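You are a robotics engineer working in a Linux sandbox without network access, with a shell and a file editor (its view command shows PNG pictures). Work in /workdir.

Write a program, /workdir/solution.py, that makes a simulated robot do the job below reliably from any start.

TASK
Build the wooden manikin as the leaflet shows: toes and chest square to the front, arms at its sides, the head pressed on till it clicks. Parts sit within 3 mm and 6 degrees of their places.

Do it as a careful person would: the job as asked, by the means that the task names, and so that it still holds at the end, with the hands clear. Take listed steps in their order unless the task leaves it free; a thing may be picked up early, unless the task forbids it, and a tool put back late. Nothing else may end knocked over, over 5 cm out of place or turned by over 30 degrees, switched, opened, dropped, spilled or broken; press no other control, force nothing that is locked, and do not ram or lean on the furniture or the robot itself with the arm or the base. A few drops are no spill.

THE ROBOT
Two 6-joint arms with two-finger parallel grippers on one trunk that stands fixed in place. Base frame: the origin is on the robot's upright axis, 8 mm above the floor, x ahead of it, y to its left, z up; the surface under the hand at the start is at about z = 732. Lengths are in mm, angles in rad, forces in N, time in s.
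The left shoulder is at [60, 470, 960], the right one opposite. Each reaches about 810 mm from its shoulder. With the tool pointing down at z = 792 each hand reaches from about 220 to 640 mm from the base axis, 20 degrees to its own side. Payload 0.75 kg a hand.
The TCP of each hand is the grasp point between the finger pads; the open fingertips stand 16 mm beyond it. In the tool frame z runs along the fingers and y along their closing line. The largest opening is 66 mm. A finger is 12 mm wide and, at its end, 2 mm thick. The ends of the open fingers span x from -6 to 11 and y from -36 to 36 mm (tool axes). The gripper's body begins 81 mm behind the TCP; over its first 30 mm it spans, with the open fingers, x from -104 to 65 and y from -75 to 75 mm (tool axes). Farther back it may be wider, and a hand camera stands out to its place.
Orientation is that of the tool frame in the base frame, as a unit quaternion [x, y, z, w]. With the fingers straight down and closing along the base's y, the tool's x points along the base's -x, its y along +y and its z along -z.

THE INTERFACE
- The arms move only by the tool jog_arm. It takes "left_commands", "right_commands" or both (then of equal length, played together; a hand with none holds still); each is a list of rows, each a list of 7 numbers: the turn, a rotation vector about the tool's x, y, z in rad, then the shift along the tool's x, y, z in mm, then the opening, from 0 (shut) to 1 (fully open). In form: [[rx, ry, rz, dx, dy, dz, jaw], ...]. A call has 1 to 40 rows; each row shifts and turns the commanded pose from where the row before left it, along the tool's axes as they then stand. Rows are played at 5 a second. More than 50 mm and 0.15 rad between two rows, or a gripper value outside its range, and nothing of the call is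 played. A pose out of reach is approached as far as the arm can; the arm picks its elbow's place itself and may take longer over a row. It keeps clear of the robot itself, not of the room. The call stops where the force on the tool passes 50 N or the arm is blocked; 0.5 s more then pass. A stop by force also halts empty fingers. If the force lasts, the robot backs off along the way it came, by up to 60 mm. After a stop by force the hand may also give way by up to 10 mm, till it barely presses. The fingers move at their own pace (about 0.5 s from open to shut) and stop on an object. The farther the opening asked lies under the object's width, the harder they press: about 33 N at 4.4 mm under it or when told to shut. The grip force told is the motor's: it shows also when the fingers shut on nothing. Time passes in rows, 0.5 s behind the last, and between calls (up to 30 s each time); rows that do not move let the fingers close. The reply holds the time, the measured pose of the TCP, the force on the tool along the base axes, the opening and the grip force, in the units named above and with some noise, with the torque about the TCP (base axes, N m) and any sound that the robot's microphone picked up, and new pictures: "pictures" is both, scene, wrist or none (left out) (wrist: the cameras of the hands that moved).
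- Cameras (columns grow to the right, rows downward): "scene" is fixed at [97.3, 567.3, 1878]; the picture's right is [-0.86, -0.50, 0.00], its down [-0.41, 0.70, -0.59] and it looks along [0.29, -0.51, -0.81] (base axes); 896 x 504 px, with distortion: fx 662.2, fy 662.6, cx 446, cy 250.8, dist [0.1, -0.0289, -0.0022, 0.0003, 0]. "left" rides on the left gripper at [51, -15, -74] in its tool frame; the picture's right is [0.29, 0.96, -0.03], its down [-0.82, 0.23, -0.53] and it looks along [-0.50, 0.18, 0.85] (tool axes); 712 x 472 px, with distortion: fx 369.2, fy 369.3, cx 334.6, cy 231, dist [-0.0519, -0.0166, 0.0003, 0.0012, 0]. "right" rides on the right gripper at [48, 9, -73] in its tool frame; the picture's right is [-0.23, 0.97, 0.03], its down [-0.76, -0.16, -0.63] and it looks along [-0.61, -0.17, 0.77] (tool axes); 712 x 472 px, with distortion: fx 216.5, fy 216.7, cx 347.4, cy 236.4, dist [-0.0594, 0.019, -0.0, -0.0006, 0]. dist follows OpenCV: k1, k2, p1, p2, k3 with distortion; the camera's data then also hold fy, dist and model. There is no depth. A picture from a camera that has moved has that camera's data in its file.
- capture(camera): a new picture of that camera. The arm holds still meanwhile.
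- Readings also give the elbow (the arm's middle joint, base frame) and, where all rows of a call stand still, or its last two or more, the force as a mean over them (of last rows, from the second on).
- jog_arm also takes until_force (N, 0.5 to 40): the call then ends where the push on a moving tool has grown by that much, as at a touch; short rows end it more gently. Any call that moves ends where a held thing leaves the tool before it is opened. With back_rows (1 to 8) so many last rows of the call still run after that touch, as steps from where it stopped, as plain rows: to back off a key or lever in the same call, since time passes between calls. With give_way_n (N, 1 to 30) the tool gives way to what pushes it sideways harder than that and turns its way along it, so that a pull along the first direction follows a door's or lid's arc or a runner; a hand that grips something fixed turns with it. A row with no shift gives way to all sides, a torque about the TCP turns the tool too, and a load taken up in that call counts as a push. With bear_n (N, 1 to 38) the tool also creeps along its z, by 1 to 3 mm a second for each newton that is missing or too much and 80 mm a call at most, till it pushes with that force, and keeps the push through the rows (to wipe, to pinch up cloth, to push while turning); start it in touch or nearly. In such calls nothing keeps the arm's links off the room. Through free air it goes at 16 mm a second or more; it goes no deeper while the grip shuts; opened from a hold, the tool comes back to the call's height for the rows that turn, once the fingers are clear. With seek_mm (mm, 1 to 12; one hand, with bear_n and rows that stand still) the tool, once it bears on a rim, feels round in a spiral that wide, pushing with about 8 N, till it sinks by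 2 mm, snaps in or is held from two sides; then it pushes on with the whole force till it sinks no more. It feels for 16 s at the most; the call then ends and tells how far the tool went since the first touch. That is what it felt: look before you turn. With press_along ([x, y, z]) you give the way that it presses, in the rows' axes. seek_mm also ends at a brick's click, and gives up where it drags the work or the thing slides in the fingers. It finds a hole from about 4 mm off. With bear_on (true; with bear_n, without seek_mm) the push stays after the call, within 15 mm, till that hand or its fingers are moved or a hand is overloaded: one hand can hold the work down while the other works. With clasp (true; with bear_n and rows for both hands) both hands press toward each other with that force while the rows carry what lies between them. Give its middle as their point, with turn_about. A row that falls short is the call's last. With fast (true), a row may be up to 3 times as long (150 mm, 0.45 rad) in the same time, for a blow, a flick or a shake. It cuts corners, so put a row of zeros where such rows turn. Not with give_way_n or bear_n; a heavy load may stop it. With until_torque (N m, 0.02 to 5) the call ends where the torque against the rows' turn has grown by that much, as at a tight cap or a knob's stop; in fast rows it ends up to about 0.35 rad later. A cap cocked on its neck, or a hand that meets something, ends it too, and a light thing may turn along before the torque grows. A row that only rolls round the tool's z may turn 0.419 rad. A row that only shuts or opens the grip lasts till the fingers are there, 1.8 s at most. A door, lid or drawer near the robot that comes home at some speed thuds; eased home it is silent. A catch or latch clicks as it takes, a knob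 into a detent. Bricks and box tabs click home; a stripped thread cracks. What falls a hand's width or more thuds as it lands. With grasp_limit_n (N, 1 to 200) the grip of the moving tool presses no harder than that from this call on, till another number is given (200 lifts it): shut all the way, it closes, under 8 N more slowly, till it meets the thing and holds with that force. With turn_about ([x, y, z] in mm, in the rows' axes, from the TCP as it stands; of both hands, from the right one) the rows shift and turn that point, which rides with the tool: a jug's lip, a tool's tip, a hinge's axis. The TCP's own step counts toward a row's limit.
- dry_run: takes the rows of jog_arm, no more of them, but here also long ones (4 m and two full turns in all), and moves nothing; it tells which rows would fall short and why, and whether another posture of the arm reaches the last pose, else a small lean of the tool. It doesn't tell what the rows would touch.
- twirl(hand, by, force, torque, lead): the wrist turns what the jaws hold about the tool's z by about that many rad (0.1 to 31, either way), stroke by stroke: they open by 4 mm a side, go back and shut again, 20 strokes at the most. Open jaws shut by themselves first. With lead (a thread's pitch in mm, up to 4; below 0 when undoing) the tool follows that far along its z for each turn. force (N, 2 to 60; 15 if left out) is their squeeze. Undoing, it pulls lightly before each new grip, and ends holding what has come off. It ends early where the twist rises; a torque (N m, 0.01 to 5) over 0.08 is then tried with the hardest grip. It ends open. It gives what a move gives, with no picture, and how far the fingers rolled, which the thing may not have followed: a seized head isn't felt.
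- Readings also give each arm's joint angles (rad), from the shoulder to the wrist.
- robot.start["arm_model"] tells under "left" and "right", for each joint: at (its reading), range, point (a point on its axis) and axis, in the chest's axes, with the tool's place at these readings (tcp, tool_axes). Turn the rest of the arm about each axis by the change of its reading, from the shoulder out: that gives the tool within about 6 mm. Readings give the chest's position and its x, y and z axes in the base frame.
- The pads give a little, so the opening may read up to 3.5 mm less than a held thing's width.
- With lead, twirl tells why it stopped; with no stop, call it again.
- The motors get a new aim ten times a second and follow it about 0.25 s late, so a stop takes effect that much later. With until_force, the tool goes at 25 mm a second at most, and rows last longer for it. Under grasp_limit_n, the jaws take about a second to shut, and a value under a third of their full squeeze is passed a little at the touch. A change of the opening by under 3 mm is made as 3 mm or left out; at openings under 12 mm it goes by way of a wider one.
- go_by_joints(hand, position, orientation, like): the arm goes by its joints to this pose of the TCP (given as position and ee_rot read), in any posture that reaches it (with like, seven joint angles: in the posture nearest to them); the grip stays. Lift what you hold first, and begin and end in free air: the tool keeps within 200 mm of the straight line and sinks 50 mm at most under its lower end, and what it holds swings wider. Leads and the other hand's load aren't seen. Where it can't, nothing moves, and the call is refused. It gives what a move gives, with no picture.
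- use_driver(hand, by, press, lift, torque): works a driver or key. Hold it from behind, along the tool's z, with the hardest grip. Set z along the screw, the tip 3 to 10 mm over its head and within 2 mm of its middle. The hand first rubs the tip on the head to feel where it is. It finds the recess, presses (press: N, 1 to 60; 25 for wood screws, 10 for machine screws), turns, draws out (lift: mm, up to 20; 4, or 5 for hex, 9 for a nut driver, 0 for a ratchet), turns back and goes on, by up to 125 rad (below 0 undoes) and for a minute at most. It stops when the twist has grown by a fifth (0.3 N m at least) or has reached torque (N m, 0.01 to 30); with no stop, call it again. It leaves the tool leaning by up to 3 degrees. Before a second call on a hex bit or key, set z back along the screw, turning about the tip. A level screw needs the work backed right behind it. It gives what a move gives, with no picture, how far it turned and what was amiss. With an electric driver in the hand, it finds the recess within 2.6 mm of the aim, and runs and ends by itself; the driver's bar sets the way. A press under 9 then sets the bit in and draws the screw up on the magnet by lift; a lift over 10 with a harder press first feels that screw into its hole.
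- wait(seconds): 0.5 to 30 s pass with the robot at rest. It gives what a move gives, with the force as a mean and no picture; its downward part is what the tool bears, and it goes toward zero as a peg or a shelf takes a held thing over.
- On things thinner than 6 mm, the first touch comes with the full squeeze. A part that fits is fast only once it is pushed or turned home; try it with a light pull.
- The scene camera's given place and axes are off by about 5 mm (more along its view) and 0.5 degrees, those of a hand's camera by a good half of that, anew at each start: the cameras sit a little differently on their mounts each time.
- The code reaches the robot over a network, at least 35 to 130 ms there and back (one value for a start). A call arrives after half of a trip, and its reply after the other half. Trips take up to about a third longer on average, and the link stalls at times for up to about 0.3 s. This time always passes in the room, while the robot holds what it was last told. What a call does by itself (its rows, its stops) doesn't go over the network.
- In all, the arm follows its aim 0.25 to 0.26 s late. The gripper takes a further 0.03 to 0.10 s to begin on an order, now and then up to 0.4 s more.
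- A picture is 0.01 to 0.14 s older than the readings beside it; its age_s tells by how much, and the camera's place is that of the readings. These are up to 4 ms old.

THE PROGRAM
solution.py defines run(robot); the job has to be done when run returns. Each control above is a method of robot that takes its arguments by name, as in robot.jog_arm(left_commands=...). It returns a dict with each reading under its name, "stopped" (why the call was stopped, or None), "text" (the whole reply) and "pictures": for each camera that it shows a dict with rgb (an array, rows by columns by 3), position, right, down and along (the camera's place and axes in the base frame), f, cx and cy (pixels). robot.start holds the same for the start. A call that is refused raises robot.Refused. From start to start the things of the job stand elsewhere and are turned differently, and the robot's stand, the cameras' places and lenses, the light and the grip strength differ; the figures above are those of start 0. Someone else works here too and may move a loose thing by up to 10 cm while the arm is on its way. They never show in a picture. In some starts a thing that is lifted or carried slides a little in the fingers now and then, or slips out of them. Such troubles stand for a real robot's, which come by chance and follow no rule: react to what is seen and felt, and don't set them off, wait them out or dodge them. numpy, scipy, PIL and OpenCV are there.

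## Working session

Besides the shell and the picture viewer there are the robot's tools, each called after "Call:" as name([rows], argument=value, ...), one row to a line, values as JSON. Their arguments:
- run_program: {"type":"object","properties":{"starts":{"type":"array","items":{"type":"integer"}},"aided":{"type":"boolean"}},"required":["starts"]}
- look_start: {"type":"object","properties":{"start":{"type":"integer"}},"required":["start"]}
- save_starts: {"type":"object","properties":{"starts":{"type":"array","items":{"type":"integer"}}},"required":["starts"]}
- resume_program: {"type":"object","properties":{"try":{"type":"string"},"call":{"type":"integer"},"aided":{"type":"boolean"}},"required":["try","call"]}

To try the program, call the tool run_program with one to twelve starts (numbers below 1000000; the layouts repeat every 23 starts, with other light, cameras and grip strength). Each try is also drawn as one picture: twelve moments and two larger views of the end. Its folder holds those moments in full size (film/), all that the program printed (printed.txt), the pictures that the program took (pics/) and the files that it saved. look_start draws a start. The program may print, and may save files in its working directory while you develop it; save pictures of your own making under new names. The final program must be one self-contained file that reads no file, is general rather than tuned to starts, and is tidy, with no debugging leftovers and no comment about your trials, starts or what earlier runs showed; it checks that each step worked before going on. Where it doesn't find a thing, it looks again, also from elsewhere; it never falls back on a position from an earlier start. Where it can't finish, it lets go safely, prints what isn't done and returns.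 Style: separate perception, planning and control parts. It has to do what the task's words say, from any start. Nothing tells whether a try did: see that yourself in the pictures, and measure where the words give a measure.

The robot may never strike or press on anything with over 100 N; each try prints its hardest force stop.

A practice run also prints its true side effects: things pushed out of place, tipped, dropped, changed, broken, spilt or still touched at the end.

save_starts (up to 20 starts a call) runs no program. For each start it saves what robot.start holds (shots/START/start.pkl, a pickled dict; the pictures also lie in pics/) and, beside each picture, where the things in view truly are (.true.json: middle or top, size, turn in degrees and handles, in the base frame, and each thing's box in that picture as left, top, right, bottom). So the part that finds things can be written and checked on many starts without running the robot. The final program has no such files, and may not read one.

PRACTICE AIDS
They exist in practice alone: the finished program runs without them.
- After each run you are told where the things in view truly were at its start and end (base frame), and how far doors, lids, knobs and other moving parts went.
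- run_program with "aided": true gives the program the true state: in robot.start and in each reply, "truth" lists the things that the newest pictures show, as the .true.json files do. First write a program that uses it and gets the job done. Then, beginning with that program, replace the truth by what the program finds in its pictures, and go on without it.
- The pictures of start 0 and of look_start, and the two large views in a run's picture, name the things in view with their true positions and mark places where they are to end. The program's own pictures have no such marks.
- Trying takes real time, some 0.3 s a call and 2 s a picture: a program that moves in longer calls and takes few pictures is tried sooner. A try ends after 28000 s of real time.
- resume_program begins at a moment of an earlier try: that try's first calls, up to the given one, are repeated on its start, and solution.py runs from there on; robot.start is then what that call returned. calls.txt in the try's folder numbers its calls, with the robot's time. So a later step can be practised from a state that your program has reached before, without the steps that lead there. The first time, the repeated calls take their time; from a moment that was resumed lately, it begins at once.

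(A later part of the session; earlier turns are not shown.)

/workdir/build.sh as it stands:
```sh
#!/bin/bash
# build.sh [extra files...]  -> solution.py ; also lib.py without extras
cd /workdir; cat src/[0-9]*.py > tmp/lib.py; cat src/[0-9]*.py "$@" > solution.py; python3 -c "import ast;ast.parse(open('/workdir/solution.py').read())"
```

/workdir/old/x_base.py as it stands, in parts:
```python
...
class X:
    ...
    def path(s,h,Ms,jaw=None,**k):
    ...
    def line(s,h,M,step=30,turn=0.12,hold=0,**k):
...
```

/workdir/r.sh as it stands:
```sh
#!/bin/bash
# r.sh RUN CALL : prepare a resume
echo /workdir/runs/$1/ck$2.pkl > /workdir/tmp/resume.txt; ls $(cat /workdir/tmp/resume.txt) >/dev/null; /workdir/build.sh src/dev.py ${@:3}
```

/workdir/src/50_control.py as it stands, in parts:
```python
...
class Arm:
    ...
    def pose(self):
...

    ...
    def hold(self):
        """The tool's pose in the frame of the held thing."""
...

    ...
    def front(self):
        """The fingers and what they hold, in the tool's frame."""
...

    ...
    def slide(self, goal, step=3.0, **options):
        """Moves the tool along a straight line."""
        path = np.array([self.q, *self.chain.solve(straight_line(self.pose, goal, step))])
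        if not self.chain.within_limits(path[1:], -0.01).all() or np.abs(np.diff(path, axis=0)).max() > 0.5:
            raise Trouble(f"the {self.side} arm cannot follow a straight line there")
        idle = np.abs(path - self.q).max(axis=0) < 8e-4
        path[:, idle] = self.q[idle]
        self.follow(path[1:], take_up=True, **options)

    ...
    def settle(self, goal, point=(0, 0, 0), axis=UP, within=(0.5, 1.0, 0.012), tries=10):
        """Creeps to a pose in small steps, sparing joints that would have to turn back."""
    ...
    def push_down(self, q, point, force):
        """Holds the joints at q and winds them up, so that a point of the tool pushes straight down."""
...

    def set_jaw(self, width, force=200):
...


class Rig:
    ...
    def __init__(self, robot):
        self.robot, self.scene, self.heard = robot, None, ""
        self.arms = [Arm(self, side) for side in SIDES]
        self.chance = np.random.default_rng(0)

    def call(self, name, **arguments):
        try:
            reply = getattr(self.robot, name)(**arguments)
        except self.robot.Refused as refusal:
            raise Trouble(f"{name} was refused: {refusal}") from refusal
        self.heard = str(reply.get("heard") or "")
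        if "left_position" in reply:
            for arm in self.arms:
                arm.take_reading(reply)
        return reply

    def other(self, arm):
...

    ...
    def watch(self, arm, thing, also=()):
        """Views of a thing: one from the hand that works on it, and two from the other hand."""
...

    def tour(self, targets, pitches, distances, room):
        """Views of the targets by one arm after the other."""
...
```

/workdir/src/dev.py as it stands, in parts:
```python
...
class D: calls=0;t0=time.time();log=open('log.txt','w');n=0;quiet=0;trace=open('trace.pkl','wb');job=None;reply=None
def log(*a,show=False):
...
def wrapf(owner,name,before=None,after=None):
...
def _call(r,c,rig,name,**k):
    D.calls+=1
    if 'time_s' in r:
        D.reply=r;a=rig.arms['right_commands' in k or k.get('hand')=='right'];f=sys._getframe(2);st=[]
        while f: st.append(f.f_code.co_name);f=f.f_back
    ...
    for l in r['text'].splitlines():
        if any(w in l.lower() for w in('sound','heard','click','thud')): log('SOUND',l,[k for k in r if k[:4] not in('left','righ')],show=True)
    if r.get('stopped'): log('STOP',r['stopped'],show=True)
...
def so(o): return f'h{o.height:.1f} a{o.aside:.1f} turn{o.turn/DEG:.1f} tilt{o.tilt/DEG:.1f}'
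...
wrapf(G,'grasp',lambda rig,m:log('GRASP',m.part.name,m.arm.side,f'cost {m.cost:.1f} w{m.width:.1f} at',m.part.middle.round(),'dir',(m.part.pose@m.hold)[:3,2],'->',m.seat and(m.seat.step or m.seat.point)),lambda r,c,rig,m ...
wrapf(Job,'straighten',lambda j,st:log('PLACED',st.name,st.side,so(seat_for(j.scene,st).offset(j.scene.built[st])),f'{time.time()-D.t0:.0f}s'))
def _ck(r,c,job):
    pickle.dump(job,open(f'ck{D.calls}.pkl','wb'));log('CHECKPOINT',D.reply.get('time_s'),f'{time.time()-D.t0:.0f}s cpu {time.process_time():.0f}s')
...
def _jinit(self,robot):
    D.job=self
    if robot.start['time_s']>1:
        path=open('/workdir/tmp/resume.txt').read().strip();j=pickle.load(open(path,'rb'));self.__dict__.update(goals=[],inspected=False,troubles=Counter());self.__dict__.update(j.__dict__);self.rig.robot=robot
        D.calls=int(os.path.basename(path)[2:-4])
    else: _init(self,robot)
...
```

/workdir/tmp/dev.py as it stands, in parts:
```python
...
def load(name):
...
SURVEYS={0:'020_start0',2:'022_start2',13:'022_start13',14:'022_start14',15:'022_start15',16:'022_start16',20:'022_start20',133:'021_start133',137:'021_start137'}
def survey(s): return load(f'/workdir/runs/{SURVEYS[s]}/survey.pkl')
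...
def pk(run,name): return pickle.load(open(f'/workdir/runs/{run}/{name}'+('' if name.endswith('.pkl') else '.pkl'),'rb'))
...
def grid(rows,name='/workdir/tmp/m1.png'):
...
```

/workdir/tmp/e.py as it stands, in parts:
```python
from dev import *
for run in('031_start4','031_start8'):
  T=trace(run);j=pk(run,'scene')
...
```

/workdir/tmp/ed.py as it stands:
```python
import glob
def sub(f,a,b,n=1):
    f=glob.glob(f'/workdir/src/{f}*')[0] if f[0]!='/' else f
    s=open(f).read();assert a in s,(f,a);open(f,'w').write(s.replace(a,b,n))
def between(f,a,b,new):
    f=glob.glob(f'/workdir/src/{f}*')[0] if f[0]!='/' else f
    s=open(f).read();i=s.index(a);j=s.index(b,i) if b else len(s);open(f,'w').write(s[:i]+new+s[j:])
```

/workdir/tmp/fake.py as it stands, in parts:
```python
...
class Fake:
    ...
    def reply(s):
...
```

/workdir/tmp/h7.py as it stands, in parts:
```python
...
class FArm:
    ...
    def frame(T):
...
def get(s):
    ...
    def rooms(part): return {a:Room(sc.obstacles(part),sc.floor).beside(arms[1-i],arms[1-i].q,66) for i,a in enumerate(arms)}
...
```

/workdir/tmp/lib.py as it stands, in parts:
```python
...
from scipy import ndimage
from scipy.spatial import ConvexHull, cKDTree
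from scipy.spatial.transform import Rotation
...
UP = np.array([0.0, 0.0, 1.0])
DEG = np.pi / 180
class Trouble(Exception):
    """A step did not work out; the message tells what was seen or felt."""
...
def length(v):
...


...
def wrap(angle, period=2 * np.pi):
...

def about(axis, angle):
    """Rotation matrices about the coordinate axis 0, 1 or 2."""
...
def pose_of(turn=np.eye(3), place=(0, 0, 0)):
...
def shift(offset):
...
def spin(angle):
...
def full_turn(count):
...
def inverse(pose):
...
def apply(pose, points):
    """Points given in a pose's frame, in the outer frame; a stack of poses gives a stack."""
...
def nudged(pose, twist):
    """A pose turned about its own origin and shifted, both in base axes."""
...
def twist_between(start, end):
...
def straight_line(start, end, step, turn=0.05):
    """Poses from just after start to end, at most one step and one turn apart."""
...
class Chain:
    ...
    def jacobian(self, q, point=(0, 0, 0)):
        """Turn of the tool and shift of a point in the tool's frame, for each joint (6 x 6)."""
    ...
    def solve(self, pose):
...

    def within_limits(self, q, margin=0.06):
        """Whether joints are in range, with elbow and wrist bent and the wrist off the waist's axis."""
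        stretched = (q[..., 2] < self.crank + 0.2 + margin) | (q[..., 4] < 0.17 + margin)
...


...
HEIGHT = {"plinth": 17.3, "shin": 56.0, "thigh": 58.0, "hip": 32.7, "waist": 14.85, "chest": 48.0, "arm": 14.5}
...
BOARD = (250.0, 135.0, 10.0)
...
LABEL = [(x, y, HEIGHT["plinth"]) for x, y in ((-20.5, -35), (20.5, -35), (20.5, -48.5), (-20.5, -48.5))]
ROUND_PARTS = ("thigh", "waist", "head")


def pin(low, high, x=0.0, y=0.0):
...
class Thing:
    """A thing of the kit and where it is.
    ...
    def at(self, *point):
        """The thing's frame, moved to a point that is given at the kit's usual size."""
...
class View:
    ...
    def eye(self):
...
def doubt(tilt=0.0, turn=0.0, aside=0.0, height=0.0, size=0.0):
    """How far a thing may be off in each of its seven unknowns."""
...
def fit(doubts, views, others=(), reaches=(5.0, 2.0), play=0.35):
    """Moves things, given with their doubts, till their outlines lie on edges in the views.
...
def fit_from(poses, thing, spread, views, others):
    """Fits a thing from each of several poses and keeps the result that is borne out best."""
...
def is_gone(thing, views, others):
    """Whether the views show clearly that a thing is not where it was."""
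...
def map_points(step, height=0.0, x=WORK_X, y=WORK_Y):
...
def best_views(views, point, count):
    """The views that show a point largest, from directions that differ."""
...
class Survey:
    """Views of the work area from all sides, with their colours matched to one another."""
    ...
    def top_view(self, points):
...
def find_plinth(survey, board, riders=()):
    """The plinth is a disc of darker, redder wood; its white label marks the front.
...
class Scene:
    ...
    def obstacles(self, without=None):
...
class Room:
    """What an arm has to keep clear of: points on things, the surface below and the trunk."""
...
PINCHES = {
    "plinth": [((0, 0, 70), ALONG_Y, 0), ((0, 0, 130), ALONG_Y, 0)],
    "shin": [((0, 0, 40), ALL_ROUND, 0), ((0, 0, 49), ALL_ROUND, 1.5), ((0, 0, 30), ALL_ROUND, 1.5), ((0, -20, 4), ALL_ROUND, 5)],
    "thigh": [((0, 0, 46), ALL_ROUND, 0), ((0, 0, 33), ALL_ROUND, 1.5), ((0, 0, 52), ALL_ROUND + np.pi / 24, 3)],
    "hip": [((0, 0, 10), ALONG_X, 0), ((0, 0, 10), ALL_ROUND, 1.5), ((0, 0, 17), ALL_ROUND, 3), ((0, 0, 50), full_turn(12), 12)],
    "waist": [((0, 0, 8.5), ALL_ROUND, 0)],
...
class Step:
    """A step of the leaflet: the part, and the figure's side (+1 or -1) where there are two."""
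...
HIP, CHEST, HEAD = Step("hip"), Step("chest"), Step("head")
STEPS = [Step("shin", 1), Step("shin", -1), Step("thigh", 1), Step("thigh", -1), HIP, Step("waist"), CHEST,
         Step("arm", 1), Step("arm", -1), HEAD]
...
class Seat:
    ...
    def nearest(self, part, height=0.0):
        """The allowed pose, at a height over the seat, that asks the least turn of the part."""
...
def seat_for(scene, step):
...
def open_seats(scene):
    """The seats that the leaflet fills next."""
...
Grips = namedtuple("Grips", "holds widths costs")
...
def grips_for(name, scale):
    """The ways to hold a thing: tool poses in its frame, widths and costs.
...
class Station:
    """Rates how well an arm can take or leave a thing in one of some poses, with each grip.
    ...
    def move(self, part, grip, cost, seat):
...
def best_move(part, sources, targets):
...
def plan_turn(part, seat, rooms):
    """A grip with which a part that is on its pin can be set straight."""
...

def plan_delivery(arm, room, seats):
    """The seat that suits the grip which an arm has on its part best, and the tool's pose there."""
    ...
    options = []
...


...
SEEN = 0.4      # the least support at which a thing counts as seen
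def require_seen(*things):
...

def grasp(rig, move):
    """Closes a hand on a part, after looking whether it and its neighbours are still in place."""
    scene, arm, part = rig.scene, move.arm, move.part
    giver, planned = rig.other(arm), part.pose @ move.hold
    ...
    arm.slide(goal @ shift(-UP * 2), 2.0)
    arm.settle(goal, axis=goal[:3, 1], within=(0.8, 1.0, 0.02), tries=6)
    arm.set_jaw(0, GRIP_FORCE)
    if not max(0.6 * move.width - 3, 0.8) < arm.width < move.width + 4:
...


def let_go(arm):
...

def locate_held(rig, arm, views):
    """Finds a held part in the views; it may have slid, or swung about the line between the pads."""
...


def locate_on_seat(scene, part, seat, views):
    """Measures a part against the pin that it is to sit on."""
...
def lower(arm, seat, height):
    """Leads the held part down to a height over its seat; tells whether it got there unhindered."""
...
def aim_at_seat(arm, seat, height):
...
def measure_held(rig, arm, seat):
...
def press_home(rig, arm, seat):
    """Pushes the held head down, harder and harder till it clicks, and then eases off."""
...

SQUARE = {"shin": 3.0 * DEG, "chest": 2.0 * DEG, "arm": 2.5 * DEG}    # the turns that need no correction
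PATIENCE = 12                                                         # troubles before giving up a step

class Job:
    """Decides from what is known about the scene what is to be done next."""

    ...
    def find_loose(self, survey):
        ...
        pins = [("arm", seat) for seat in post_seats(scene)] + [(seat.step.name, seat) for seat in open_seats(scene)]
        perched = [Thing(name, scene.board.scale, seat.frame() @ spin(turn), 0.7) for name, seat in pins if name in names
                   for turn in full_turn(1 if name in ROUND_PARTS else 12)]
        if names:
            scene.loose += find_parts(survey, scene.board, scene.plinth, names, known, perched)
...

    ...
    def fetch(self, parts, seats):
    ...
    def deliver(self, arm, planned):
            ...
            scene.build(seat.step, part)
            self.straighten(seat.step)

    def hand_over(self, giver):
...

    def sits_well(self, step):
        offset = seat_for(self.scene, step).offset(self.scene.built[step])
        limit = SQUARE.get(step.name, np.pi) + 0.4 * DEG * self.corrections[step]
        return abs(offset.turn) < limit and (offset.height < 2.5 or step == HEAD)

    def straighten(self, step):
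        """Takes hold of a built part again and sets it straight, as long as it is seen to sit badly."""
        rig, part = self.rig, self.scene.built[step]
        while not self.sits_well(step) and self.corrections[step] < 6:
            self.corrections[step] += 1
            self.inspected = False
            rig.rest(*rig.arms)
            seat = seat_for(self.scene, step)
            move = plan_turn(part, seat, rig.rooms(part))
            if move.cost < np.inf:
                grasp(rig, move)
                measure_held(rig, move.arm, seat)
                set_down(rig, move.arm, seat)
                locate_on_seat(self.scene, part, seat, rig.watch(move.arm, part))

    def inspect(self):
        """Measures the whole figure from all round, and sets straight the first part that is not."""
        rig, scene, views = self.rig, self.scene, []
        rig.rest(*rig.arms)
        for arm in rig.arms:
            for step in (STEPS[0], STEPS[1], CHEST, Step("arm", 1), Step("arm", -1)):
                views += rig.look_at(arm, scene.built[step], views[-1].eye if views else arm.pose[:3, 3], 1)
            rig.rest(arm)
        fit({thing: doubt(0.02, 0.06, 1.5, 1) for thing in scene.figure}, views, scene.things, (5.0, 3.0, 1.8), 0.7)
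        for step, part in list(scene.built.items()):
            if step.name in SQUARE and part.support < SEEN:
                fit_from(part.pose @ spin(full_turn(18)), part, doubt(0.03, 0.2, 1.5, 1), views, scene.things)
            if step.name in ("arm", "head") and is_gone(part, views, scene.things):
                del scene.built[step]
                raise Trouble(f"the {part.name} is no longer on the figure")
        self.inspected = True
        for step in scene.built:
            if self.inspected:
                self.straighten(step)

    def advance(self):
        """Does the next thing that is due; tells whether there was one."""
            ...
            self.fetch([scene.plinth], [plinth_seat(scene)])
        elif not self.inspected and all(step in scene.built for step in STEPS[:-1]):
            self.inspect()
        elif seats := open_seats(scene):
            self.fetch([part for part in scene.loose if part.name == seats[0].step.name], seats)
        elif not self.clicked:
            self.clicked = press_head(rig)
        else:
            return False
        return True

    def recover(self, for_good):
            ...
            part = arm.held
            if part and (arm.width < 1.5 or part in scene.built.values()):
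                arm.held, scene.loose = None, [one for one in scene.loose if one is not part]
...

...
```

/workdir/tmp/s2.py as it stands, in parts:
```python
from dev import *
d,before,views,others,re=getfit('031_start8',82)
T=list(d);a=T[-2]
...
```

```bash
cd /workdir && sed -n 1,285p src/34_finding.py
```

```text
# ======================================================================================
# Perception: finding the things
# ======================================================================================

WORK_X, WORK_Y, WORK_Z = (180.0, 800.0), (-520.0, 360.0), (700.0, 800.0)


def map_points(step, height=0.0, x=WORK_X, y=WORK_Y):
    return np.stack(np.meshgrid(np.arange(*x, step), np.arange(*y, step), [height], indexing="ij"), axis=-1)[:, :, 0]


def quantile(stack, share, least=3):
    """A quantile over the first axis that skips NaN; it is NaN where too few values are left."""
    stack = np.sort(stack, axis=0)
    count = np.isfinite(stack).sum(axis=0)
    value = np.take_along_axis(stack, np.round(share * np.maximum(count - 1, 0)).astype(int)[None], axis=0)[0]
    return np.where(count >= least, value, np.nan)


def best_views(views, point, count):
    """The views that show a point largest, from directions that differ."""
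    left = [view for view in views if view.shows(view.project(point), 25) and not hidden(view.eye, point[None], view.hands)[0]]
    chosen = []

    def merit(view):
        apart = min([angle_between(view.eye - point, other.eye - point) for other in chosen], default=1.0)
        return min(apart, 0.5) * view.f / length(view.eye - point)

    while left and len(chosen) < count:
        chosen.append(max(left, key=merit))
        left.remove(chosen[-1])
    return chosen


def tones(rgb):
    """Brightness, warmth and pinkness, as logarithms."""
    red, green, blue = np.moveaxis(np.log(rgb.astype(np.float32) + 8), -1, 0)
    return np.stack([(red + green + blue) / 3, red - blue, red + blue - 2 * green], axis=-1)


class Survey:
    """Views of the work area from all sides, with their colours matched to one another."""

    def __init__(self, views):
        self.views = views
        self.clear = {view: self.clear_of_robot(view) for view in views}
        self.casts = dict.fromkeys(views, 0.0)
        stack = self.tones_at(map_points(8.0, np.mean(WORK_Z)), views)
        gaps = (stack - quantile(stack, 0.5)).reshape(len(views), -1, 3)
        self.casts = dict(zip(views, np.nan_to_num(quantile(gaps.swapaxes(0, 1), 0.5))))

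    @staticmethod
    def clear_of_robot(view):
        robot = cv2.morphologyEx((view.rgb.max(axis=2) < 45).astype(np.uint8), cv2.MORPH_OPEN, np.ones((9, 9)))
        for finger in fingers(round(view.width)):
            pixels = view.project(apply(view.tool, coarse_skin(finger)))
            cv2.fillConvexPoly(robot, cv2.convexHull(pixels[length(pixels) < 1500].astype(np.int32)), 1)
        return 1 - cv2.dilate(robot, np.ones((7, 7)))

    def gather(self, view, image, points):
        """What an image made from a view holds at a grid of points; NaN where the view can't tell."""
        pixels = view.project(points.astype(np.float32))
        values = sample(image, pixels).astype(np.float32)
        values[~view.shows(pixels) | (sample(self.clear[view], pixels) == 0)] = np.nan
        return values

    def tones_at(self, points, views):
        return np.array([tones(self.gather(view, cv2.blur(view.rgb, (3, 3)), points)) - self.casts[view] for view in views])

    def top_view(self, points):
        return quantile(self.tones_at(points, self.views), 0.5)


def find_board(survey):
    """The board is a warm rectangle on the grey table, sharpest at its true height."""
    def rectangle(height, yaws, scales):
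        warmth = np.nan_to_num(survey.top_view(map_points(4.0, height))[..., 1])
        warmth = np.clip(warmth, *np.quantile(warmth, [0.3, 0.95])).astype(np.float32)
        found = []
        for yaw in yaws:
            points = apply(shift([np.mean(WORK_X), np.mean(WORK_Y), height]) @ spin(yaw),
                           map_points(4.0, 0, (-520, 520), (-400, 400)))
            upright = sample(warmth, (points[..., 1::-1] - [WORK_Y[0], WORK_X[0]]) / 4)
            for scale in scales:
                size = 2 * np.round(np.array(BOARD[1::-1]) * scale / 4 - 0.5).astype(int) + 1
                inner, whole, outer = (cv2.boxFilter(upright, -1, tuple(size + grow), normalize=False) for grow in (-4, 0, 4))
                contrast = (whole - inner) / (size.sum() - 4) - (outer - whole) / (size.sum() + 4)
                contrast = contrast[60:-60, 35:-35]
                found.append((contrast.max(), yaw, scale, points[60:-60, 35:-35].reshape(-1, 3)[contrast.argmax()]))
        return max(found, key=lambda entry: entry[0])

    scales = np.arange(0.88, 1.13, 0.016)
    _, yaw, _, _ = rectangle(np.mean(WORK_Z), np.arange(-np.pi, 0, 2 * DEG), scales[::3])
    _, yaw, scale, top = max((rectangle(height, yaw + np.arange(-2, 3) * DEG, scales) for height in np.arange(*WORK_Z, 7.0)),
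                             key=lambda entry: entry[0])
    ways = [Thing("board", scale, shift(top - UP * BOARD[2] * scale) @ spin(yaw + turn)) for turn in (0, np.pi)]
    for board in ways:
        fit({board: doubt(0.005, 0.01, 3, 4, 0.015)}, survey.views, reaches=(10.0, 2.9))
    board = max(ways, key=lambda one: one.support)
    if board.support < 0.35:
        raise Trouble("the board is not seen")
    return board


def find_plinth(survey, board, riders=()):
    """The plinth is a disc of darker, redder wood; its white label marks the front.

    The riders are the parts that are built on it, with their poses in its frame.
    """
    scale = board.scale
    points = map_points(3.0, board.at(0, 0, 20)[2, 3])
    wood = np.nanmedian(survey.top_view(apply(board.at(0, 0, BOARD[2]), map_points(8.0, 0, (-200, 200), (-100, 100)))), axis=(0, 1))
    gap = np.nan_to_num(survey.top_view(points) - wood)
    odd = (np.clip(length(gap * [1, 2, 3]) / 0.3, 0, 1) * (gap[..., 1] > -0.12)).astype(np.float32)
    radii = length(map_points(3.0, 0, (-84, 85), (-84, 85))) / (62 * scale)
    inside, ring = (radii > 0.7) & (radii < 0.97), (radii > 1.03) & (radii < 1.2)
    top = points.reshape(-1, 3)[cv2.filter2D(odd, -1, inside / inside.sum() - ring / ring.sum()).argmax()]
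    views = best_views(survey.views, top, 16)
    disc = Thing("disc", scale, shift(top - 14 * scale * UP))
    fit({disc: doubt(0.08, 0, 3, 4)}, views, reaches=(10.0, 5.0, 2.5))
    turns = full_turn(120)
    patch = map_points(3.0, HEIGHT["plinth"], (-19.5, 20), (-46.5, -36)).reshape(-1, 3) * scale
    whiteness = np.nan_to_num(survey.top_view(apply(disc.pose @ spin(turns), patch)) @ [1, -1, 0]).mean(axis=1)
    plinth = Thing("plinth", scale, disc.pose @ spin(turns[whiteness.argmax()]))
    fit({plinth: doubt(0.02, 0.05, 1, 1)}, views, [replace(part, pose=plinth.pose @ part.pose) for part in riders])
    if plinth.support < 0.35:
        raise Trouble("the plinth is not seen")
    return plinth


def over_board(board, points, margin=0.0):
    return np.all(np.abs(apply(inverse(board.pose), points)[..., :2]) < np.multiply(BOARD[:2], board.scale) + margin, axis=-1)


def over_plinth(plinth, points, margin=0.0):
    return length((points - plinth.middle)[..., :2]) < 62 * plinth.scale + margin


def on_ground(board, plinth, points):
    """The places on the table, the board or the plinth that lie straight under or over points."""
    height = np.select([over_plinth(plinth, points), over_board(board, points)],
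                       [plinth.at(0, 0, HEIGHT["plinth"])[2, 3], board.at(0, 0, BOARD[2])[2, 3]], board.pose[2, 3])
    return np.concatenate([points[..., :2], height[..., None]], axis=-1)


def woodiness(survey, board, plinth, points):
    """For a grid of points, from 0 to 1: do nearly all views show a part's pale wood there?"""
    samples = on_ground(board, plinth, apply(board.pose, map_points(8.0, 0, (-310, 310), (-190, 190))))
    regions = [~over_board(board, samples, 10) & ~over_plinth(plinth, samples, 10),
               over_board(board, samples, -10) & ~over_plinth(plinth, samples, 10), over_plinth(plinth, samples, -10)]
    seen = survey.tones_at(samples, survey.views).transpose(1, 2, 0, 3)
    grounds = np.array([quantile(seen[region], 0.5, 30) for region in regions]).swapaxes(0, 1)
    votes = []
    for view, (table, wood, dark) in zip(survey.views, np.where(np.isnan(grounds), quantile(grounds, 0.5, 1), grounds)):
        tone = survey.tones_at(points, [view])[0]
        behind = view.eye + (points - view.eye) * (plinth.middle[2] - 8 - view.eye[2]) / (points[..., 2:] - view.eye[2])
        warm = 1.5 * (tone[..., 1] - table[1]) / (wood[1] - table[1]) - 0.3
        unlike_board = length(np.maximum((tone - wood - [0.2, 0, 0]) / [0.15, 0.12, -0.1], 0)) - 0.2
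        unlike_plinth = (tone - dark) @ [4, 0, -6] - 1
        unlike = np.select([over_plinth(plinth, behind, 8), over_board(board, behind, 8)], [unlike_plinth, unlike_board], 1)
        votes.append(np.clip(np.minimum(warm, unlike), 0, 1).astype(np.float32))
    return np.nan_to_num(quantile(np.array(votes), 0.25))


def guess_parts(survey, board, plinth, names):
    """Places and attitudes in which the named parts would fill the space that looks like wood."""
    step = 2.5
    columns = on_ground(board, plinth, map_points(step))
    occupied = np.maximum(*(woodiness(survey, board, plinth, columns + UP * z) for z in (6, 16))) > 0.4
    occupied &= over_board(board, columns, 130)
    near = ndimage.binary_dilation(occupied, iterations=3)
    space = np.zeros((*near.shape, 34), np.float32)
    origin = np.array([WORK_X[0], WORK_Y[0], board.pose[2, 3]])
    cells = columns[near][:, None] * [1, 1, 0] + np.outer(origin[2] + step * np.arange(33), UP)
    space[near, :-1] = woodiness(survey, board, plinth, cells) * (cells[..., 2] > columns[near][:, 2:] - 1)
    guesses, chance = [], np.random.default_rng(0)
    for name in names:
        shape = kit_shape(name, board.scale)
        inside, around = shape.filling, shape.layer(3.0, 12.0, 4.0)
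        weight = 8 * len(around) / len(inside)
        probes = np.concatenate([chance.choice(inside, 150), chance.choice(around, 400)])
        for rest in resting_poses(name, board.scale):
            poses = spin(full_turn(1 if name in ROUND_PARTS and abs(rest[2, 2]) > 0.99 else 24)) @ rest
            overlap = np.zeros((len(poses), *near.shape))
            for row, pose in zip(overlap, poses):
                offsets = apply(pose, probes)
                values = space.take(np.round((columns[occupied] - origin) / step).astype(int) @ space.strides // 4
                                    + np.round(offsets / step).astype(int)[:, None] @ space.strides // 4, mode="clip")
                row[occupied] = values[:150].mean(axis=0) / (1 + weight * (values * (offsets[:, 2:] > 3))[150:].mean(axis=0))
            best = overlap.max(axis=0)
            for i, j in np.argwhere((best == ndimage.maximum_filter(best, 11)) & (best > 0.25)):
                guesses.append(Thing(name, board.scale, shift(columns[i, j]) @ poses[overlap[:, i, j].argmax()], best[i, j]))
    return sorted(guesses, key=lambda guess: -guess.support)


def resting_doubt(part, board):
    """A part that reaches over the board's edge may lean; one that lies may have rolled."""
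    corners = over_board(board, apply(part.pose, part.shape.corners))
    if abs(part.pose[2, 2]) > 0.98:
        return doubt(0.03, 0.2, 2.5, 1.0)
    return doubt(0.2, 0.2, 2.5, 1.2 if corners.all() or not corners.any() else 3.5)


def count_of(name, things):
    return sum(thing.name == name for thing in things)


def overlapping(one, other):
    return length(one.middle - other.middle) < 130 and any(
        np.mean(b.shape.distance(apply(inverse(b.pose) @ a.pose, a.shape.filling)) < 0) > 0.1 for a, b in ((one, other), (other, one)))


def find_parts(survey, board, plinth, names, known, perched):
    """Finds as many as it can of the named parts, apart from the things that are known already.

    Parts may rest anywhere, or sit on a pin as one of the perched guesses does. Where an outline
    fits only poorly, it tries again from turned and shifted guesses.
    """
    seeds = guess_parts(survey, board, plinth, sorted(set(names)))
    places, fullness = np.reshape([seed.middle for seed in seeds], (-1, 3)), np.array([seed.support for seed in seeds])
    seeds = [seed for seed in seeds if seed.support > max(0.35, 0.62 * fullness[length(places - seed.middle) < 30].max())]
    seeds += perched
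    merit, found, chance = {}, [], np.random.default_rng(0)
    for attempt in range(4):
        sure = [part for part in found if part.support > 0.55]
        guesses = [seed for seed in seeds if count_of(seed.name, sure) < names.count(seed.name)
                   and not any(overlapping(seed, thing) for thing in sure + known)]
        if attempt and guesses:
            odds = np.array([seed.support for seed in guesses]) ** 4
            guesses = chance.choice(guesses, 60, p=odds / odds.sum())
        for seed in guesses:
            guess = replace(seed)
            guess.adjust(doubt(0, np.pi, 6, 0) * chance.uniform(-1, 1, 7) * (attempt > 0))
            fit({guess: resting_doubt(guess, board)}, best_views(survey.views, guess.middle, 8), [board, plinth])
            merit[guess] = guess.support + 0.15 * seed.support
        found = []
        for guess in sorted(merit, key=merit.get, reverse=True):
            if (guess.support > 0.4 and count_of(guess.name, found) < names.count(guess.name)
                    and not any(overlapping(guess, thing) for thing in found + known)):
                found.append(guess)
    for part in found:
        fit({part: resting_doubt(part, board)}, best_views(survey.views, part.middle, 14), [board, plinth, *found, *known], (2.5,))
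    return found


def find_leaflet(marks, board):
    """Points on the leaflet: the slanting plane beside the board that holds the most landmarks."""
    table = board.pose[2, 3]
    marks = marks[~over_board(board, marks, 10) & over_board(board, marks, 350) & (marks[:, 2] > table + 10)]
    if len(marks) < 20:
        return np.zeros((0, 3))
    a, b, c = np.random.default_rng(0).choice(marks, (3, 500))
    normals = unit(np.cross(b - a, c - a))
    close = np.abs(marks @ normals.T - np.sum(normals * a, axis=1)) < 5
    sheet = marks[close[:, np.argmax(close.sum(axis=0) * (length(normals[:, :2]) > 0.5))]]
    middle = sheet.mean(axis=0)
    normal = np.linalg.svd(sheet - middle, full_matrices=False)[2][2]
    across = unit(np.cross(UP, normal))
    frame = pose_of(np.array([across, np.cross(normal, across), normal]).T, middle)
    flat = apply(inverse(frame), sheet)
    (left, low, _), (right, high, _) = flat.min(axis=0), flat.max(axis=0)
    points = apply(frame, map_points(8.0, 0, (left - 45, right + 50), (low - 60, high + 50)).reshape(-1, 3))
    return points[points[:, 2] > table]


def find_clutter(survey, board, things, marks):
    """Points on top of whatever else lies beside the board.

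    The first set covers all that is unlike the table, shadows too; the second only what is plain.
    """
    points = map_points(4.0, board.pose[2, 3] + 20)
    stack = survey.tones_at(points, survey.views)
    table = np.nanmedian(stack[:, over_board(board, points, 90) & ~over_board(board, points, 10)], axis=(0, 1))
    odd = np.nan_to_num(quantile(length((stack - table) / [0.2, 0.12, 0.12]), 0.5), nan=np.inf)
    kit = cKDTree(np.concatenate([apply(one.pose, one.shape.skin) for one in things])[:, :2])

    def elsewhere(places):
        return ~over_board(board, places, 25) & (apply(inverse(board.pose), places)[..., 1] > -110) & (kit.query(places[..., :2])[0] > 40)

    wide, plain = (ndimage.binary_opening((odd > level) & elsewhere(points)) for level in (0.9, 4.0))
    peaks = thinned(marks[elsewhere(marks) & (np.abs(marks[:, 2] - points[0, 0, 2] - 75) < 35)], 25.0)
    peaks = (peaks[:, None] + map_points(10.0, 0, (-20, 21), (-20, 21)).reshape(-1, 3)).reshape(-1, 3)
    return (np.concatenate([thinned(points[ndimage.binary_dilation(wide, iterations=3)], 8.0) + 48 * UP, peaks]),
            thinned(points[ndimage.binary_erosion(plain, iterations=4)], 8.0) + 38 * UP)
```

```bash
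cd /workdir && ls runs/031_*/survey*; grep -n "press_home\|press_head\|clicked" src/[0-9]*.py; cat > tmp/s4.py <<'EOF'
from dev import *
ims=[]
for run,n in(('031_start8',773),('031_start8',1321),('031_start4',823)):
    job,V=pk(run,f'survey{n}');sc=job.scene;survey=Survey(V);board=sc.board;scale=board.scale
    points = map_points(3.0, board.at(0, 0, 20)[2, 3])
    wood = np.nanmedian(survey.top_view(apply(board.at(0, 0, BOARD[2]), map_points(8.0, 0, (-200, 200), (-100, 100)))), axis=(0, 1))
    gap = np.nan_to_num(survey.top_view(points) - wood)
    odd = (np.clip(length(gap * [1, 2, 3]) / 0.3, 0, 1) * (gap[..., 1] > -0.12)).astype(np.float32)
    radii = length(map_points(3.0, 0, (-84, 85), (-84, 85))) / (62 * scale)
    inside, ring = (radii > 0.7) & (radii < 0.97), (radii > 1.03) & (radii < 1.2)
    S=cv2.filter2D(odd, -1, inside / inside.sum() - ring / ring.sum())
    far=length(points[...,:2]-sc.plinth.pose[:2,3])>25
    print(run,n,len(V),S[~far].max(),S[far].max(),points.reshape(-1,3)[S.argmax()]-sc.plinth.pose[:3,3])
    riders = [replace(part, pose=inverse(sc.plinth.pose) @ part.pose) for part in sc.built.values()]
    p=find_plinth(survey,board,riders);print(p.support,p.in_sight,twist_between(sc.plinth.pose,p.pose))
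    ims.append(np.dstack([odd*255]*3).astype(np.uint8)[::-1,::-1])
grid([ims])
EOF
timeout 300 python3 tmp/s4.py
```

```text
runs/031_start4/survey180.pkl
runs/031_start4/survey823.pkl
runs/031_start4/survey94.pkl
runs/031_start8/survey1321.pkl
runs/031_start8/survey180.pkl
runs/031_start8/survey773.pkl
runs/031_start8/survey94.pkl
src/34_finding.py:293:        self.clicked = False
src/52_handling.py:133:def press_home(rig, arm, seat):
src/52_handling.py:141:            if rig.scene.clicked or arm.force[2] > 43:
src/52_handling.py:143:            rig.scene.clicked = "snap" in rig.heard or "click" in rig.heard
src/52_handling.py:152:        press_home(rig, arm, seat)
src/60_job.py:17:        self.clicked = False
src/60_job.py:204:        elif not self.clicked:
src/60_job.py:205:            self.clicked = press_head(rig)
src/60_job.py:230:                + ["the head has not clicked"] * (not self.clicked))
src/60_job.py:254:    print("not done: " + "; ".join(undone) if undone else "done: the manikin is built and its head has clicked")
031_start8 773 17 0.43106106 0.31776476 [6.19 7.86 9.37]
0.8210734718522996 2750 [ 0.    0.    0.    0.   -0.   -0.02]
031_start8 1321 17 0.4364218 0.31435782 [ 5.95  4.77 10.03]
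0.7859691646734864 2244 [ 0. -0.  0. -0.  0.  0.]
031_start4 823 17 0.4961847 0.37406477 [ 2.95  6.43 10.16]
0.8300478522069248 2508 [-0. -0.  0.  0.  0.  0.]
```

View /workdir/tmp/m1.png

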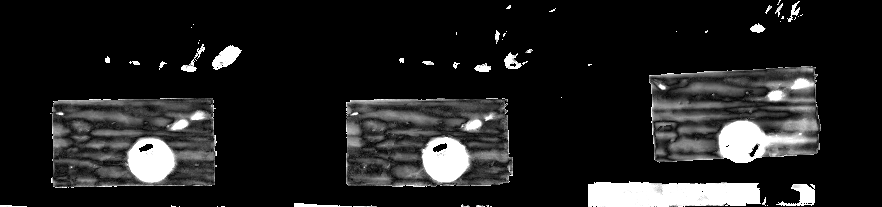

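```bash
cd /workdir && python3 - <<'EOF'
import sys;sys.path.insert(0,'tmp')
from ed import *
between('34','def find_plinth','def over_board','''def dark_discs(survey, board):
    """The likeliest places of a disc of the plinth's size that is darker and redder than the board."""
    points = map_points(3.0, board.at(0, 0, 20)[2, 3])
    wood = np.nanmedian(survey.top_view(apply(board.at(0, 0, BOARD[2]), map_points(8.0, 0, (-200, 200), (-100, 100)))), axis=(0, 1))
    gap = np.nan_to_num(survey.top_view(points) - wood)
    odd = (np.clip(length(gap * [1, 2, 3]) / 0.3, 0, 1) * (gap[..., 1] > -0.12)).astype(np.float32)
    radii = length(map_points(3.0, 0, (-93, 94), (-93, 94))) / (62 * board.scale)
    inside, ring = (radii > 0.7) & (radii < 1.05), (radii > 1.05) & (radii < 1.33)
    score = cv2.filter2D(odd, -1, inside / inside.sum() - ring / ring.sum())
    peaks = score == ndimage.maximum_filter(score, 7)
    return points[peaks][np.argsort(-score[peaks])[:5]]


def find_plinth(survey, board, riders=()):
    """The plinth is the dark disc whose white label marks the front.

    The riders are the parts that are built on it, with their poses in its frame.
    """
    scale, turns = board.scale, full_turn(120)
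    patch = map_points(3.0, HEIGHT["plinth"], (-19.5, 20), (-46.5, -36)).reshape(-1, 3) * scale
    for place in dark_discs(survey, board):
        views = best_views(survey.views, place, 16)
        disc = Thing("disc", scale, shift(place - 12 * scale * UP))
        fit({disc: doubt(0.08, 0, 3, 4)}, views, reaches=(10.0, 5.0, 2.5))
        whiteness = np.nan_to_num(survey.top_view(apply(disc.pose @ spin(turns), patch)) @ [1, -1, 0]).mean(axis=1)
        plinth = Thing("plinth", scale, disc.pose @ spin(turns[whiteness.argmax()]))
        fit({plinth: doubt(0.02, 0.05, 1, 1)}, views, [replace(part, pose=plinth.pose @ part.pose) for part in riders])
        if plinth.support > 0.45:
            return plinth
    raise Trouble("the plinth is not seen")


''')
EOF
./build.sh; cat > tmp/s4.py <<'EOF'
from dev import *
for run,n in(('031_start8',773),('031_start8',1321),('031_start4',823),('031_start4',94)):
    job,V=pk(run,f'survey{n}');sc=job.scene;survey=Survey(V);board=sc.board
    riders = [replace(part, pose=inverse(sc.plinth.pose) @ part.pose) for part in sc.built.values()]
    p=find_plinth(survey,board,riders);print(run,round(p.support,2),p.in_sight,dark_discs(survey,board)[0]-p.pose[:3,3],twist_between(sc.plinth.pose,p.pose))
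EOF
timeout 300 python3 tmp/s4.py; sed -n 1,22p tmp/h7.py; ls -la runs | tail -32 | awk '{print $NF}' | tr '\n' ' '; df -h . | tail -1
```

```text
031_start8 0.82 2751 [3.2  1.86 9.41] [ 0.   -0.    0.   -0.01  0.01 -0.03]
031_start8 0.79 2243 [ 5.94  1.78 10.02] [-0.   -0.   -0.    0.   -0.01  0.01]
031_start4 0.83 2508 [ 2.94  0.42 10.18] [-0.    0.   -0.    0.01  0.01 -0.01]
031_start4 0.63 7281 [ 4.89 -2.22  9.77] [-0.   -0.    0.    0.   -0.01  0.01]
from dev import *
from truth import things
import copy
J0=pk('026_start0','ck214')
class FArm:
    def __init__(s,side,chain,mount): s.side,s.chain,s.mount=side,chain,mount;s.q=rest_posture(s);s.front=fingers(66)
def truth_scene(s):
    T=things(s);B=[t for t in T if 'board' in t['name']][0];k=max(B['size'])/500;out=[];ch=np.random.default_rng(s)
    for t in T:
        n=t['name'].replace('manikin ','').split()[0]
        if n in KIT:
            o=Thing(n,k,spin(t['yaw']*DEG))
            if t['tilt']>30:
                o.pose=spin(ch.uniform(0,7))@min(resting_poses(n,k),key=lambda p:abs(np.arccos(p[2,2])-t['tilt']*DEG))
            o.pose=shift(t['centre']-boxc(o)-UP*8.5*k*(n=='board'))@o.pose;out.append(o)
    def frame(T):
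        t=[t for t in T if 'leaflet' in t['name']];return shift(t[0]['centre'])@spin(t[0]['yaw']*DEG) if t else None
    b,p=[[o for o in out if o.name==n][0] for n in('board','plinth')];F=frame(T)
    M=b.pose@inverse(J0.scene.board.pose) if F is None else F@inverse(shift([809,-140,865])@spin(-96*DEG))
    sc=Scene(b,p,apply(M,J0.scene.fixed[~over_board(J0.scene.board,J0.scene.fixed,3)]));sc.loose=[o for o in out if o not in(b,p)]
    return sc,[FArm(a.side,a.chain,a.mount) for a in J0.rig.arms]
def old_scene(s):
019_start0 020_start0 021_start117 021_start119 021_start122 021_start129 021_start130 021_start131 021_start133 021_start135 021_start137 022_start13 022_start14 022_start15 022_start16 022_start2 022_start20 023_start0 023_start14 024_start0 025_start0 026_start0 026_start4 027_start0 028_start0 029_start0 030_start0 031_start4 031_start8 032_start8 033_start8 034_start8 /dev/vda        252G  4.7G   77G   6% /
```

```bash
cd /workdir && python3 - <<'EOF'
import sys;sys.path.insert(0,'tmp')
from ed import *
sub('00','from scipy.spatial import ConvexHull','from scipy.optimize import lsq_linear\nfrom scipy.spatial import ConvexHull')
sub('10','''    def within_limits(self''','''    def approach(self, q, pose):
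        """The joint values within limits that come closest to a pose near the one at q."""
        low, high = np.maximum(self.low, [-9, -9, self.crank + 0.2, -9, 0.17, -9]) + 0.003, self.high - 0.003
        weight = np.repeat([30.0, 1.0], 3)
        for _ in range(2):
            rows = np.vstack([weight[:, None] * self.jacobian(q + self.offsets), 1.5 * np.eye(6)])
            q = q + lsq_linear(rows, np.r_[weight * twist_between(self.pose(q), pose), np.zeros(6)], (low - q, high - q), "bvls").x
        return q

    def within_limits(self''')
between('50','        """Moves the tool along a straight line."""','        idle = ','''        """Moves the tool along a straight line, as closely as the joints' limits allow."""
        path = np.array(list(itertools.accumulate(straight_line(self.pose, goal, step), self.chain.approach, initial=self.q)))
        rest = twist_between(self.chain.pose(path[-1]), goal)
        if length(rest[3:]) > 5 or length(rest[:3]) > 0.2:
            raise Trouble(f"the {self.side} arm cannot follow a straight line there")
''')
sub('50','''        self.robot, self.scene, self.heard = robot, None, ""
''','''        self.robot, self.scene = robot, None
        self.clicked = False        # whether the microphone has picked up a click
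''')
sub('50','''        self.heard = str(reply.get("heard") or "")
''','''        self.clicked |= any(sound in str(reply.get("heard")) for sound in ("click", "snap"))
''')
sub('34','''        self.clicked = False
''','')
sub('22','''ROUND_PARTS = ("thigh", "waist", "head")
''','''ROUND_PARTS = ("thigh", "waist", "head")
HANGING = pose_of(about(1, 3.8 * DEG), [-0.5, 0, 0.3])      # how an arm leans on its pin
''')
sub('52','''def grasp(rig, move):
    """Closes a hand on a part, after looking whether it and its neighbours are still in place."""
''','''def reach(rig, move, within):
    """Brings an open hand round a part, looking on the way whether it and its neighbours are still in place."""
''')
sub('52','''    arm.settle(goal, axis=goal[:3, 1], within=(0.8, 1.0, 0.02), tries=6)
''','''    arm.settle(goal, (4, 0, 8), goal[:3, 1], within, tries=7)


def grasp(rig, move):
    arm, part, giver = move.arm, move.part, rig.other(move.arm)
    reach(rig, move, (0.9, 0.7, 0.02))
''')
sub('52','''def locate_held(''','''def nudge(rig, move, turn):
    """Turns a hanging arm on its pin: the fingers close gently where its limb is to be, and open again."""
    reach(rig, replace(move, hold=spin(turn) @ move.hold), (1.5, 0.15, 0.04))
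    move.arm.set_jaw(0, 3.0)
    move.part.pose = nudged(move.part.pose, np.r_[UP * turn, 0, 0, 0])
    let_go(move.arm)


def locate_held(''')
between('52','def press_home','def put','''def press_home(rig, arm, seat):
    """Pushes the held head down, harder and harder till it clicks, and then eases off."""
    point, goal = inverse(arm.hold)[:3, 3], seat.nearest(arm.held, 3.0) @ arm.hold
    arm.set_jaw(0)
    arm.slide(goal, 2.0)
    q = arm.chain.approach(arm.q, goal)
    for force in range(6, 43, 4):
        if not rig.clicked and arm.force[2] < 42:
            arm.push_down(q, point, force)
    arm.push_down(arm.q, point, 0)


def set_down(rig, arm, seat):
    """Sets the held part, which is just over its seat, straight and down, and lets go of it."""
    part = arm.held
    with contextlib.suppress(Trouble):
        aim_at_seat(arm, seat, min(seat.offset(part).height, seat.halt))
        if seat.step == HEAD:
            press_home(rig, arm, seat)
        else:
            lower(arm, seat, 0.0)
    if part.name == "arm" and seat.rise:
        part.pose = seat.nearest(part) @ HANGING
    let_go(arm)


''')
sub('42','''def plan_delivery(''','''def plan_nudge(part, rooms):
    """A pinch on a hanging arm's limb just beside the shoulder, from its front and back."""
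    holds, widths, costs = grips_for(part.name, part.scale)
    pinches = apply(holds, np.array([[4.0, 0, 8]]))[:, 0] / part.scale
    fitting = (np.abs(holds[:, 1, 1]) > 0.85) & (widths < 13.2 * part.scale) & (length(pinches - PINCHES["arm"][0][0]) < 6)
    grips = Grips(holds[fitting], widths[fitting], (costs + 30 * (1 - np.abs(holds[:, 1, 1])))[fitting])
    stations = [Station(arm, room, grips, part.pose[None], 0.0) for arm, room in rooms.items()]
    return best_move(part, stations, stations)


def plan_delivery(''')
between('60','SQUARE = ','class Job','''# The turns that need no correction while the figure is being built, and once it is whole.
SQUARE_AT_FIRST = {"shin": 3.0 * DEG, "chest": 2.0 * DEG, "arm": 15 * DEG}
SQUARE_AT_LAST = {"shin": 4.0 * DEG, "chest": 3.2 * DEG, "arm": 3.5 * DEG}
PATIENCE = 12       # troubles before a step is given up


''')
sub('60','''        self.clicked = False
''','')
sub('60','''        perched = [Thing(name, scene.board.scale, seat.frame() @ spin(turn), 0.7) for name, seat in pins if name in names
                   for turn in full_turn(1 if name in ROUND_PARTS else 12)]
''','''        perched = [Thing(name, scene.board.scale, seat.frame() @ spin(turn) @ (HANGING if name == "arm" else np.eye(4)), 0.7)
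                   for name, seat in pins if name in names for turn in full_turn(1 if name in ROUND_PARTS else 12)]
''')
sub('60','''            self.straighten(seat.step)
''','''            while self.needs_correction(seat.step):
                self.correct(seat.step)
''')
between('60','    def sits_well','    def advance','''    def sits_well(self, step):
        offset = seat_for(self.scene, step).offset(self.scene.built[step])
        if step == HEAD:
            return self.rig.clicked or offset.height < 2
        limits = SQUARE_AT_LAST if HEAD in self.scene.built else SQUARE_AT_FIRST
        return abs(offset.turn) < limits.get(step.name, np.pi) + 0.2 * DEG * self.corrections[step] and offset.height < 2.5

    def needs_correction(self, step):
        return not self.sits_well(step) and self.corrections[step] < 8

    def correct(self, step):
        """Nudges a built part round, or takes hold of it again to set it straight and down."""
        rig, part, seat = self.rig, self.scene.built[step], seat_for(self.scene, step)
        offset, gain = seat.offset(part), 1.5 if self.corrections[step] else 1.0
        self.corrections[step] += 1
        rig.rest(*rig.arms)
        slight = step.name == "arm" and abs(offset.turn) < SQUARE_AT_FIRST["arm"] and offset.height < 2.5
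        if slight and (move := plan_nudge(part, rig.rooms(part))).cost < np.inf:
            self.inspected = False
            nudge(rig, move, np.clip(-gain * offset.turn, -0.2, 0.2))
        elif (move := plan_turn(part, seat, rig.rooms(part))).cost < np.inf:
            self.inspected = False
            grasp(rig, move)
            measure_held(rig, move.arm, seat)
            set_down(rig, move.arm, seat)
            locate_on_seat(self.scene, part, seat, rig.watch(move.arm, part))

    def inspect(self):
        """Measures the whole figure from all round, and corrects what does not sit well."""
        rig, scene = self.rig, self.scene
        rig.rest(*rig.arms)
        targets = [scene.built[Step("arm", side)].middle for side in (1, -1, 1, -1)] + [scene.plinth.at(0, -20, 30)[:3, 3]]
        views = rig.tour(targets, (0.4, 1.6), (60, 130), Room(scene.obstacles(), scene.floor))
        fit({thing: doubt(0.02, 0.1 if thing.name == "arm" else 0.05, 1.5, 1) for thing in scene.figure},
            views, scene.things, (5.0, 3.0, 1.8, 1.8), 0.7)
        require_seen(scene.plinth)
        for step, part in list(scene.built.items()):
            if step.name in SQUARE_AT_LAST and part.support < SEEN:
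                fit_from(part.pose @ spin(full_turn(18)), part, doubt(0.06, 0.2, 1.5, 1), views, scene.things)
            if step.name in ("arm", "head") and is_gone(part, views, scene.things):
                del scene.built[step]
                raise Trouble(f"the {part.name} is no longer on the figure")
        self.inspected = True
        for step in filter(self.needs_correction, list(scene.built)):
            self.correct(step)
            if step == CHEST and not self.inspected:
                break

''')
between('60','        elif not self.inspected and all(','        else:\n            return False','''        elif seats := open_seats(scene):
            self.fetch([part for part in scene.loose if part.name == seats[0].step.name], seats)
        elif not self.inspected:
            self.inspect()
''')
sub('60','(arm.width < 1.5 or part in scene.built.values())','(arm.width < 1.5 or part in scene.built.values() or part.name == "head" and rig.clicked)')
sub('60','(not self.clicked))','(not self.rig.clicked))')
# dev
sub('/workdir/src/dev.py',"""wrapf(Job,'straighten',lambda j,st:log('PLACED',st.name,st.side,so(seat_for(j.scene,st).offset(j.scene.built[st])),f'{time.time()-D.t0:.0f}s'))
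""","""def true_turns():
    if 'truth' not in D.job.rig.robot.start: return ''
    T=D.job.rig.call('capture',camera='scene')['truth'];T=T['things'] if isinstance(T,dict) else T
    P=[t for t in T if 'plinth' in t['name']]
    if not P: return 'TRUE ?'
    P=P[0];F=inverse(shift(P['centre'])@spin(P['yaw']*DEG));o=[]
    for t in T:
        n=t['name'].replace('manikin ','').split()[0]
        if n in('shin','chest','arm') and 'centre' in t:
            c=apply(F,np.array(t['centre']))
            if length(c[:2])<45: o.append(f"{n}{'' if n=='chest' else '+' if c[0]>0 else '-'} {wrap(t['yaw']-P['yaw'],180):.0f}")
    return 'TRUE '+', '.join(sorted(o))
wrapf(Scene,'build',after=lambda r,c,sc,st,p:log('PLACED',st.name,st.side,so(seat_for(sc,st).offset(p)),f'{time.time()-D.t0:.0f}s',true_turns() if st.name in('shin','chest','arm','head') else ''))
def turns(j): return ', '.join(sorted(f"{st.name}{['','+','-'][st.side]} {seat_for(j.scene,st).offset(p).turn/DEG:.1f}" for st,p in j.scene.built.items() if st.name in SQUARE_AT_LAST))
wrapf(Job,'correct',lambda j,st:log('CORRECT',st.name,st.side,so(seat_for(j.scene,st).offset(j.scene.built[st])),true_turns()))
wrapf(Job,'inspect',after=lambda r,c,j:log('INSPECTED',j.inspected,turns(j),true_turns(),show=j.inspected))
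wrapf(G,'nudge',lambda rig,m,t:log('NUDGE',m.arm.side,float(t/DEG),f'cost {m.cost:.1f} dir',m.hold[:3,2],m.hold[:3,1]))
wrapf(G,'reach',after=lambda r,c,rig,m,w:w[1]<.3 and log(' reached',apply(inverse(m.part.pose)@m.arm.pose,np.array([4.,0,8]))-apply(m.hold,np.array([4.,0,8]))))
""")
sub('/workdir/src/dev.py',"log('SOUND',l,[k for k in r if k[:4] not in('left','righ')],show=True)","log('SOUND',l,show=True)")
sub('/workdir/src/dev.py',"self.rig.robot=robot","self.rig.robot=robot;self.rig.__dict__.setdefault('clicked',False)")
EOF
cat > src/x4.py <<'EOF'

SQUARE_AT_LAST['arm']=0.8*DEG
Job.needs_correction=lambda s,st:not s.sits_well(st) and s.corrections[st]<3
EOF
./r.sh 031_start8 827 src/x4.py; cat > tmp/s5.py <<'EOF'
from dev import *
job,V=pk('034_start8','many');sc=job.scene
for s in(1,-1):
    a=sc.built[Step('arm',s)];m=plan_nudge(a,job.rig.rooms(a));print(m.cost,m.arm.side,m.hold[:3],m.width)
c=sc.built[CHEST];print(plan_turn(c,seat_for(sc,CHEST),job.rig.rooms(c)).cost)
for st in STEPS[:2]:
    c=sc.built[st];print(plan_turn(c,seat_for(sc,st),job.rig.rooms(c)).cost)
ch=m.arm.chain;q=ch.solve(a.pose@m.hold);G=a.pose@m.hold@shift([1,2,-2])@spin(.03);t=time.time();q2=ch.approach(q,G);print(time.time()-t,(q2-ch.solve(G))*1e3)
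for s in (13,14,133,137):
    S=survey(s);V=S['views'] if isinstance(S,dict) else S[0] if isinstance(S[0],list) else S
    print(type(S),list(S) if isinstance(S,dict) else len(S));break
EOF
timeout 300 python3 tmp/s5.py; sed -n 22,34p tmp/h7.py
```

```text
1.7029708866859157 left [[ 0.87  0.   -0.5  11.79]
 [-0.   -1.    0.   -0.  ]
 [-0.5   0.   -0.87 -0.76]] 12.350105945362415
1.520562412338489 right [[-0.94 -0.   -0.34 18.22]
 [ 0.    1.    0.   -0.  ]
 [ 0.34  0.   -0.94 -3.76]] 12.350105945362415
1.4830118912510226
3.974101288326211
3.788560504967529
0.0014042854309082031 [ 0. -0.  0. -0. -0.  0.]
<class 'list'> 3
def old_scene(s):
    V,L,A=survey(s);b,p=pickle.load(open(f'board{s}.pkl','rb'));F=pickle.load(open(f'parts{s}.pkl','rb'))
    sc=Scene(b,p,find_leaflet(L,b));sc.loose=F;sc.clutter=find_clutter(Survey(V),b,[p]+F,L);return sc,[FArm(h,*A[h]) for h in SIDES]
def get(s):
    if '_' in s: j=pk(s,'scene');return j.scene,[FArm(a.side,a.chain,a.mount) for a in j.rig.arms]
    return old_scene(int(s)) if int(s) in SURVEYS else truth_scene(int(s))
def plan_all(s,sc,arms):
    ch=np.random.default_rng(0);out=[];t0=time.time()
    def rooms(part): return {a:Room(sc.obstacles(part),sc.floor).beside(arms[1-i],arms[1-i].q,66) for i,a in enumerate(arms)}
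    def do(m):
        p=m.part;a=m.arm;pick=p.pose@m.hold
        if m.cost==np.inf:
            out.append(f'{p.name}:NONE@{p.middle[:2].round()}z{p.pose[2,2]:.1f}');seat=open_seats(sc)[0]
```

```bash
cd /workdir && cat > tmp/s6.py <<'EOF'
from dev import *
for s in SURVEYS:
    V,L,A=survey(s);b,p0=pickle.load(open(f'/workdir/tmp/board{s}.pkl','rb'));S=Survey(V)
    try: p=find_plinth(S,b);print(s,round(p.support,2),(dark_discs(S,b)[0]-p.pose[:3,3]).round(),twist_between(p0.pose,p.pose),flush=True)
    except Trouble as e: print(s,e,p0.support,flush=True)
EOF
(timeout 600 python3 tmp/s6.py > tmp/o1.txt 2>&1 &)
```

```text
(no output)
```

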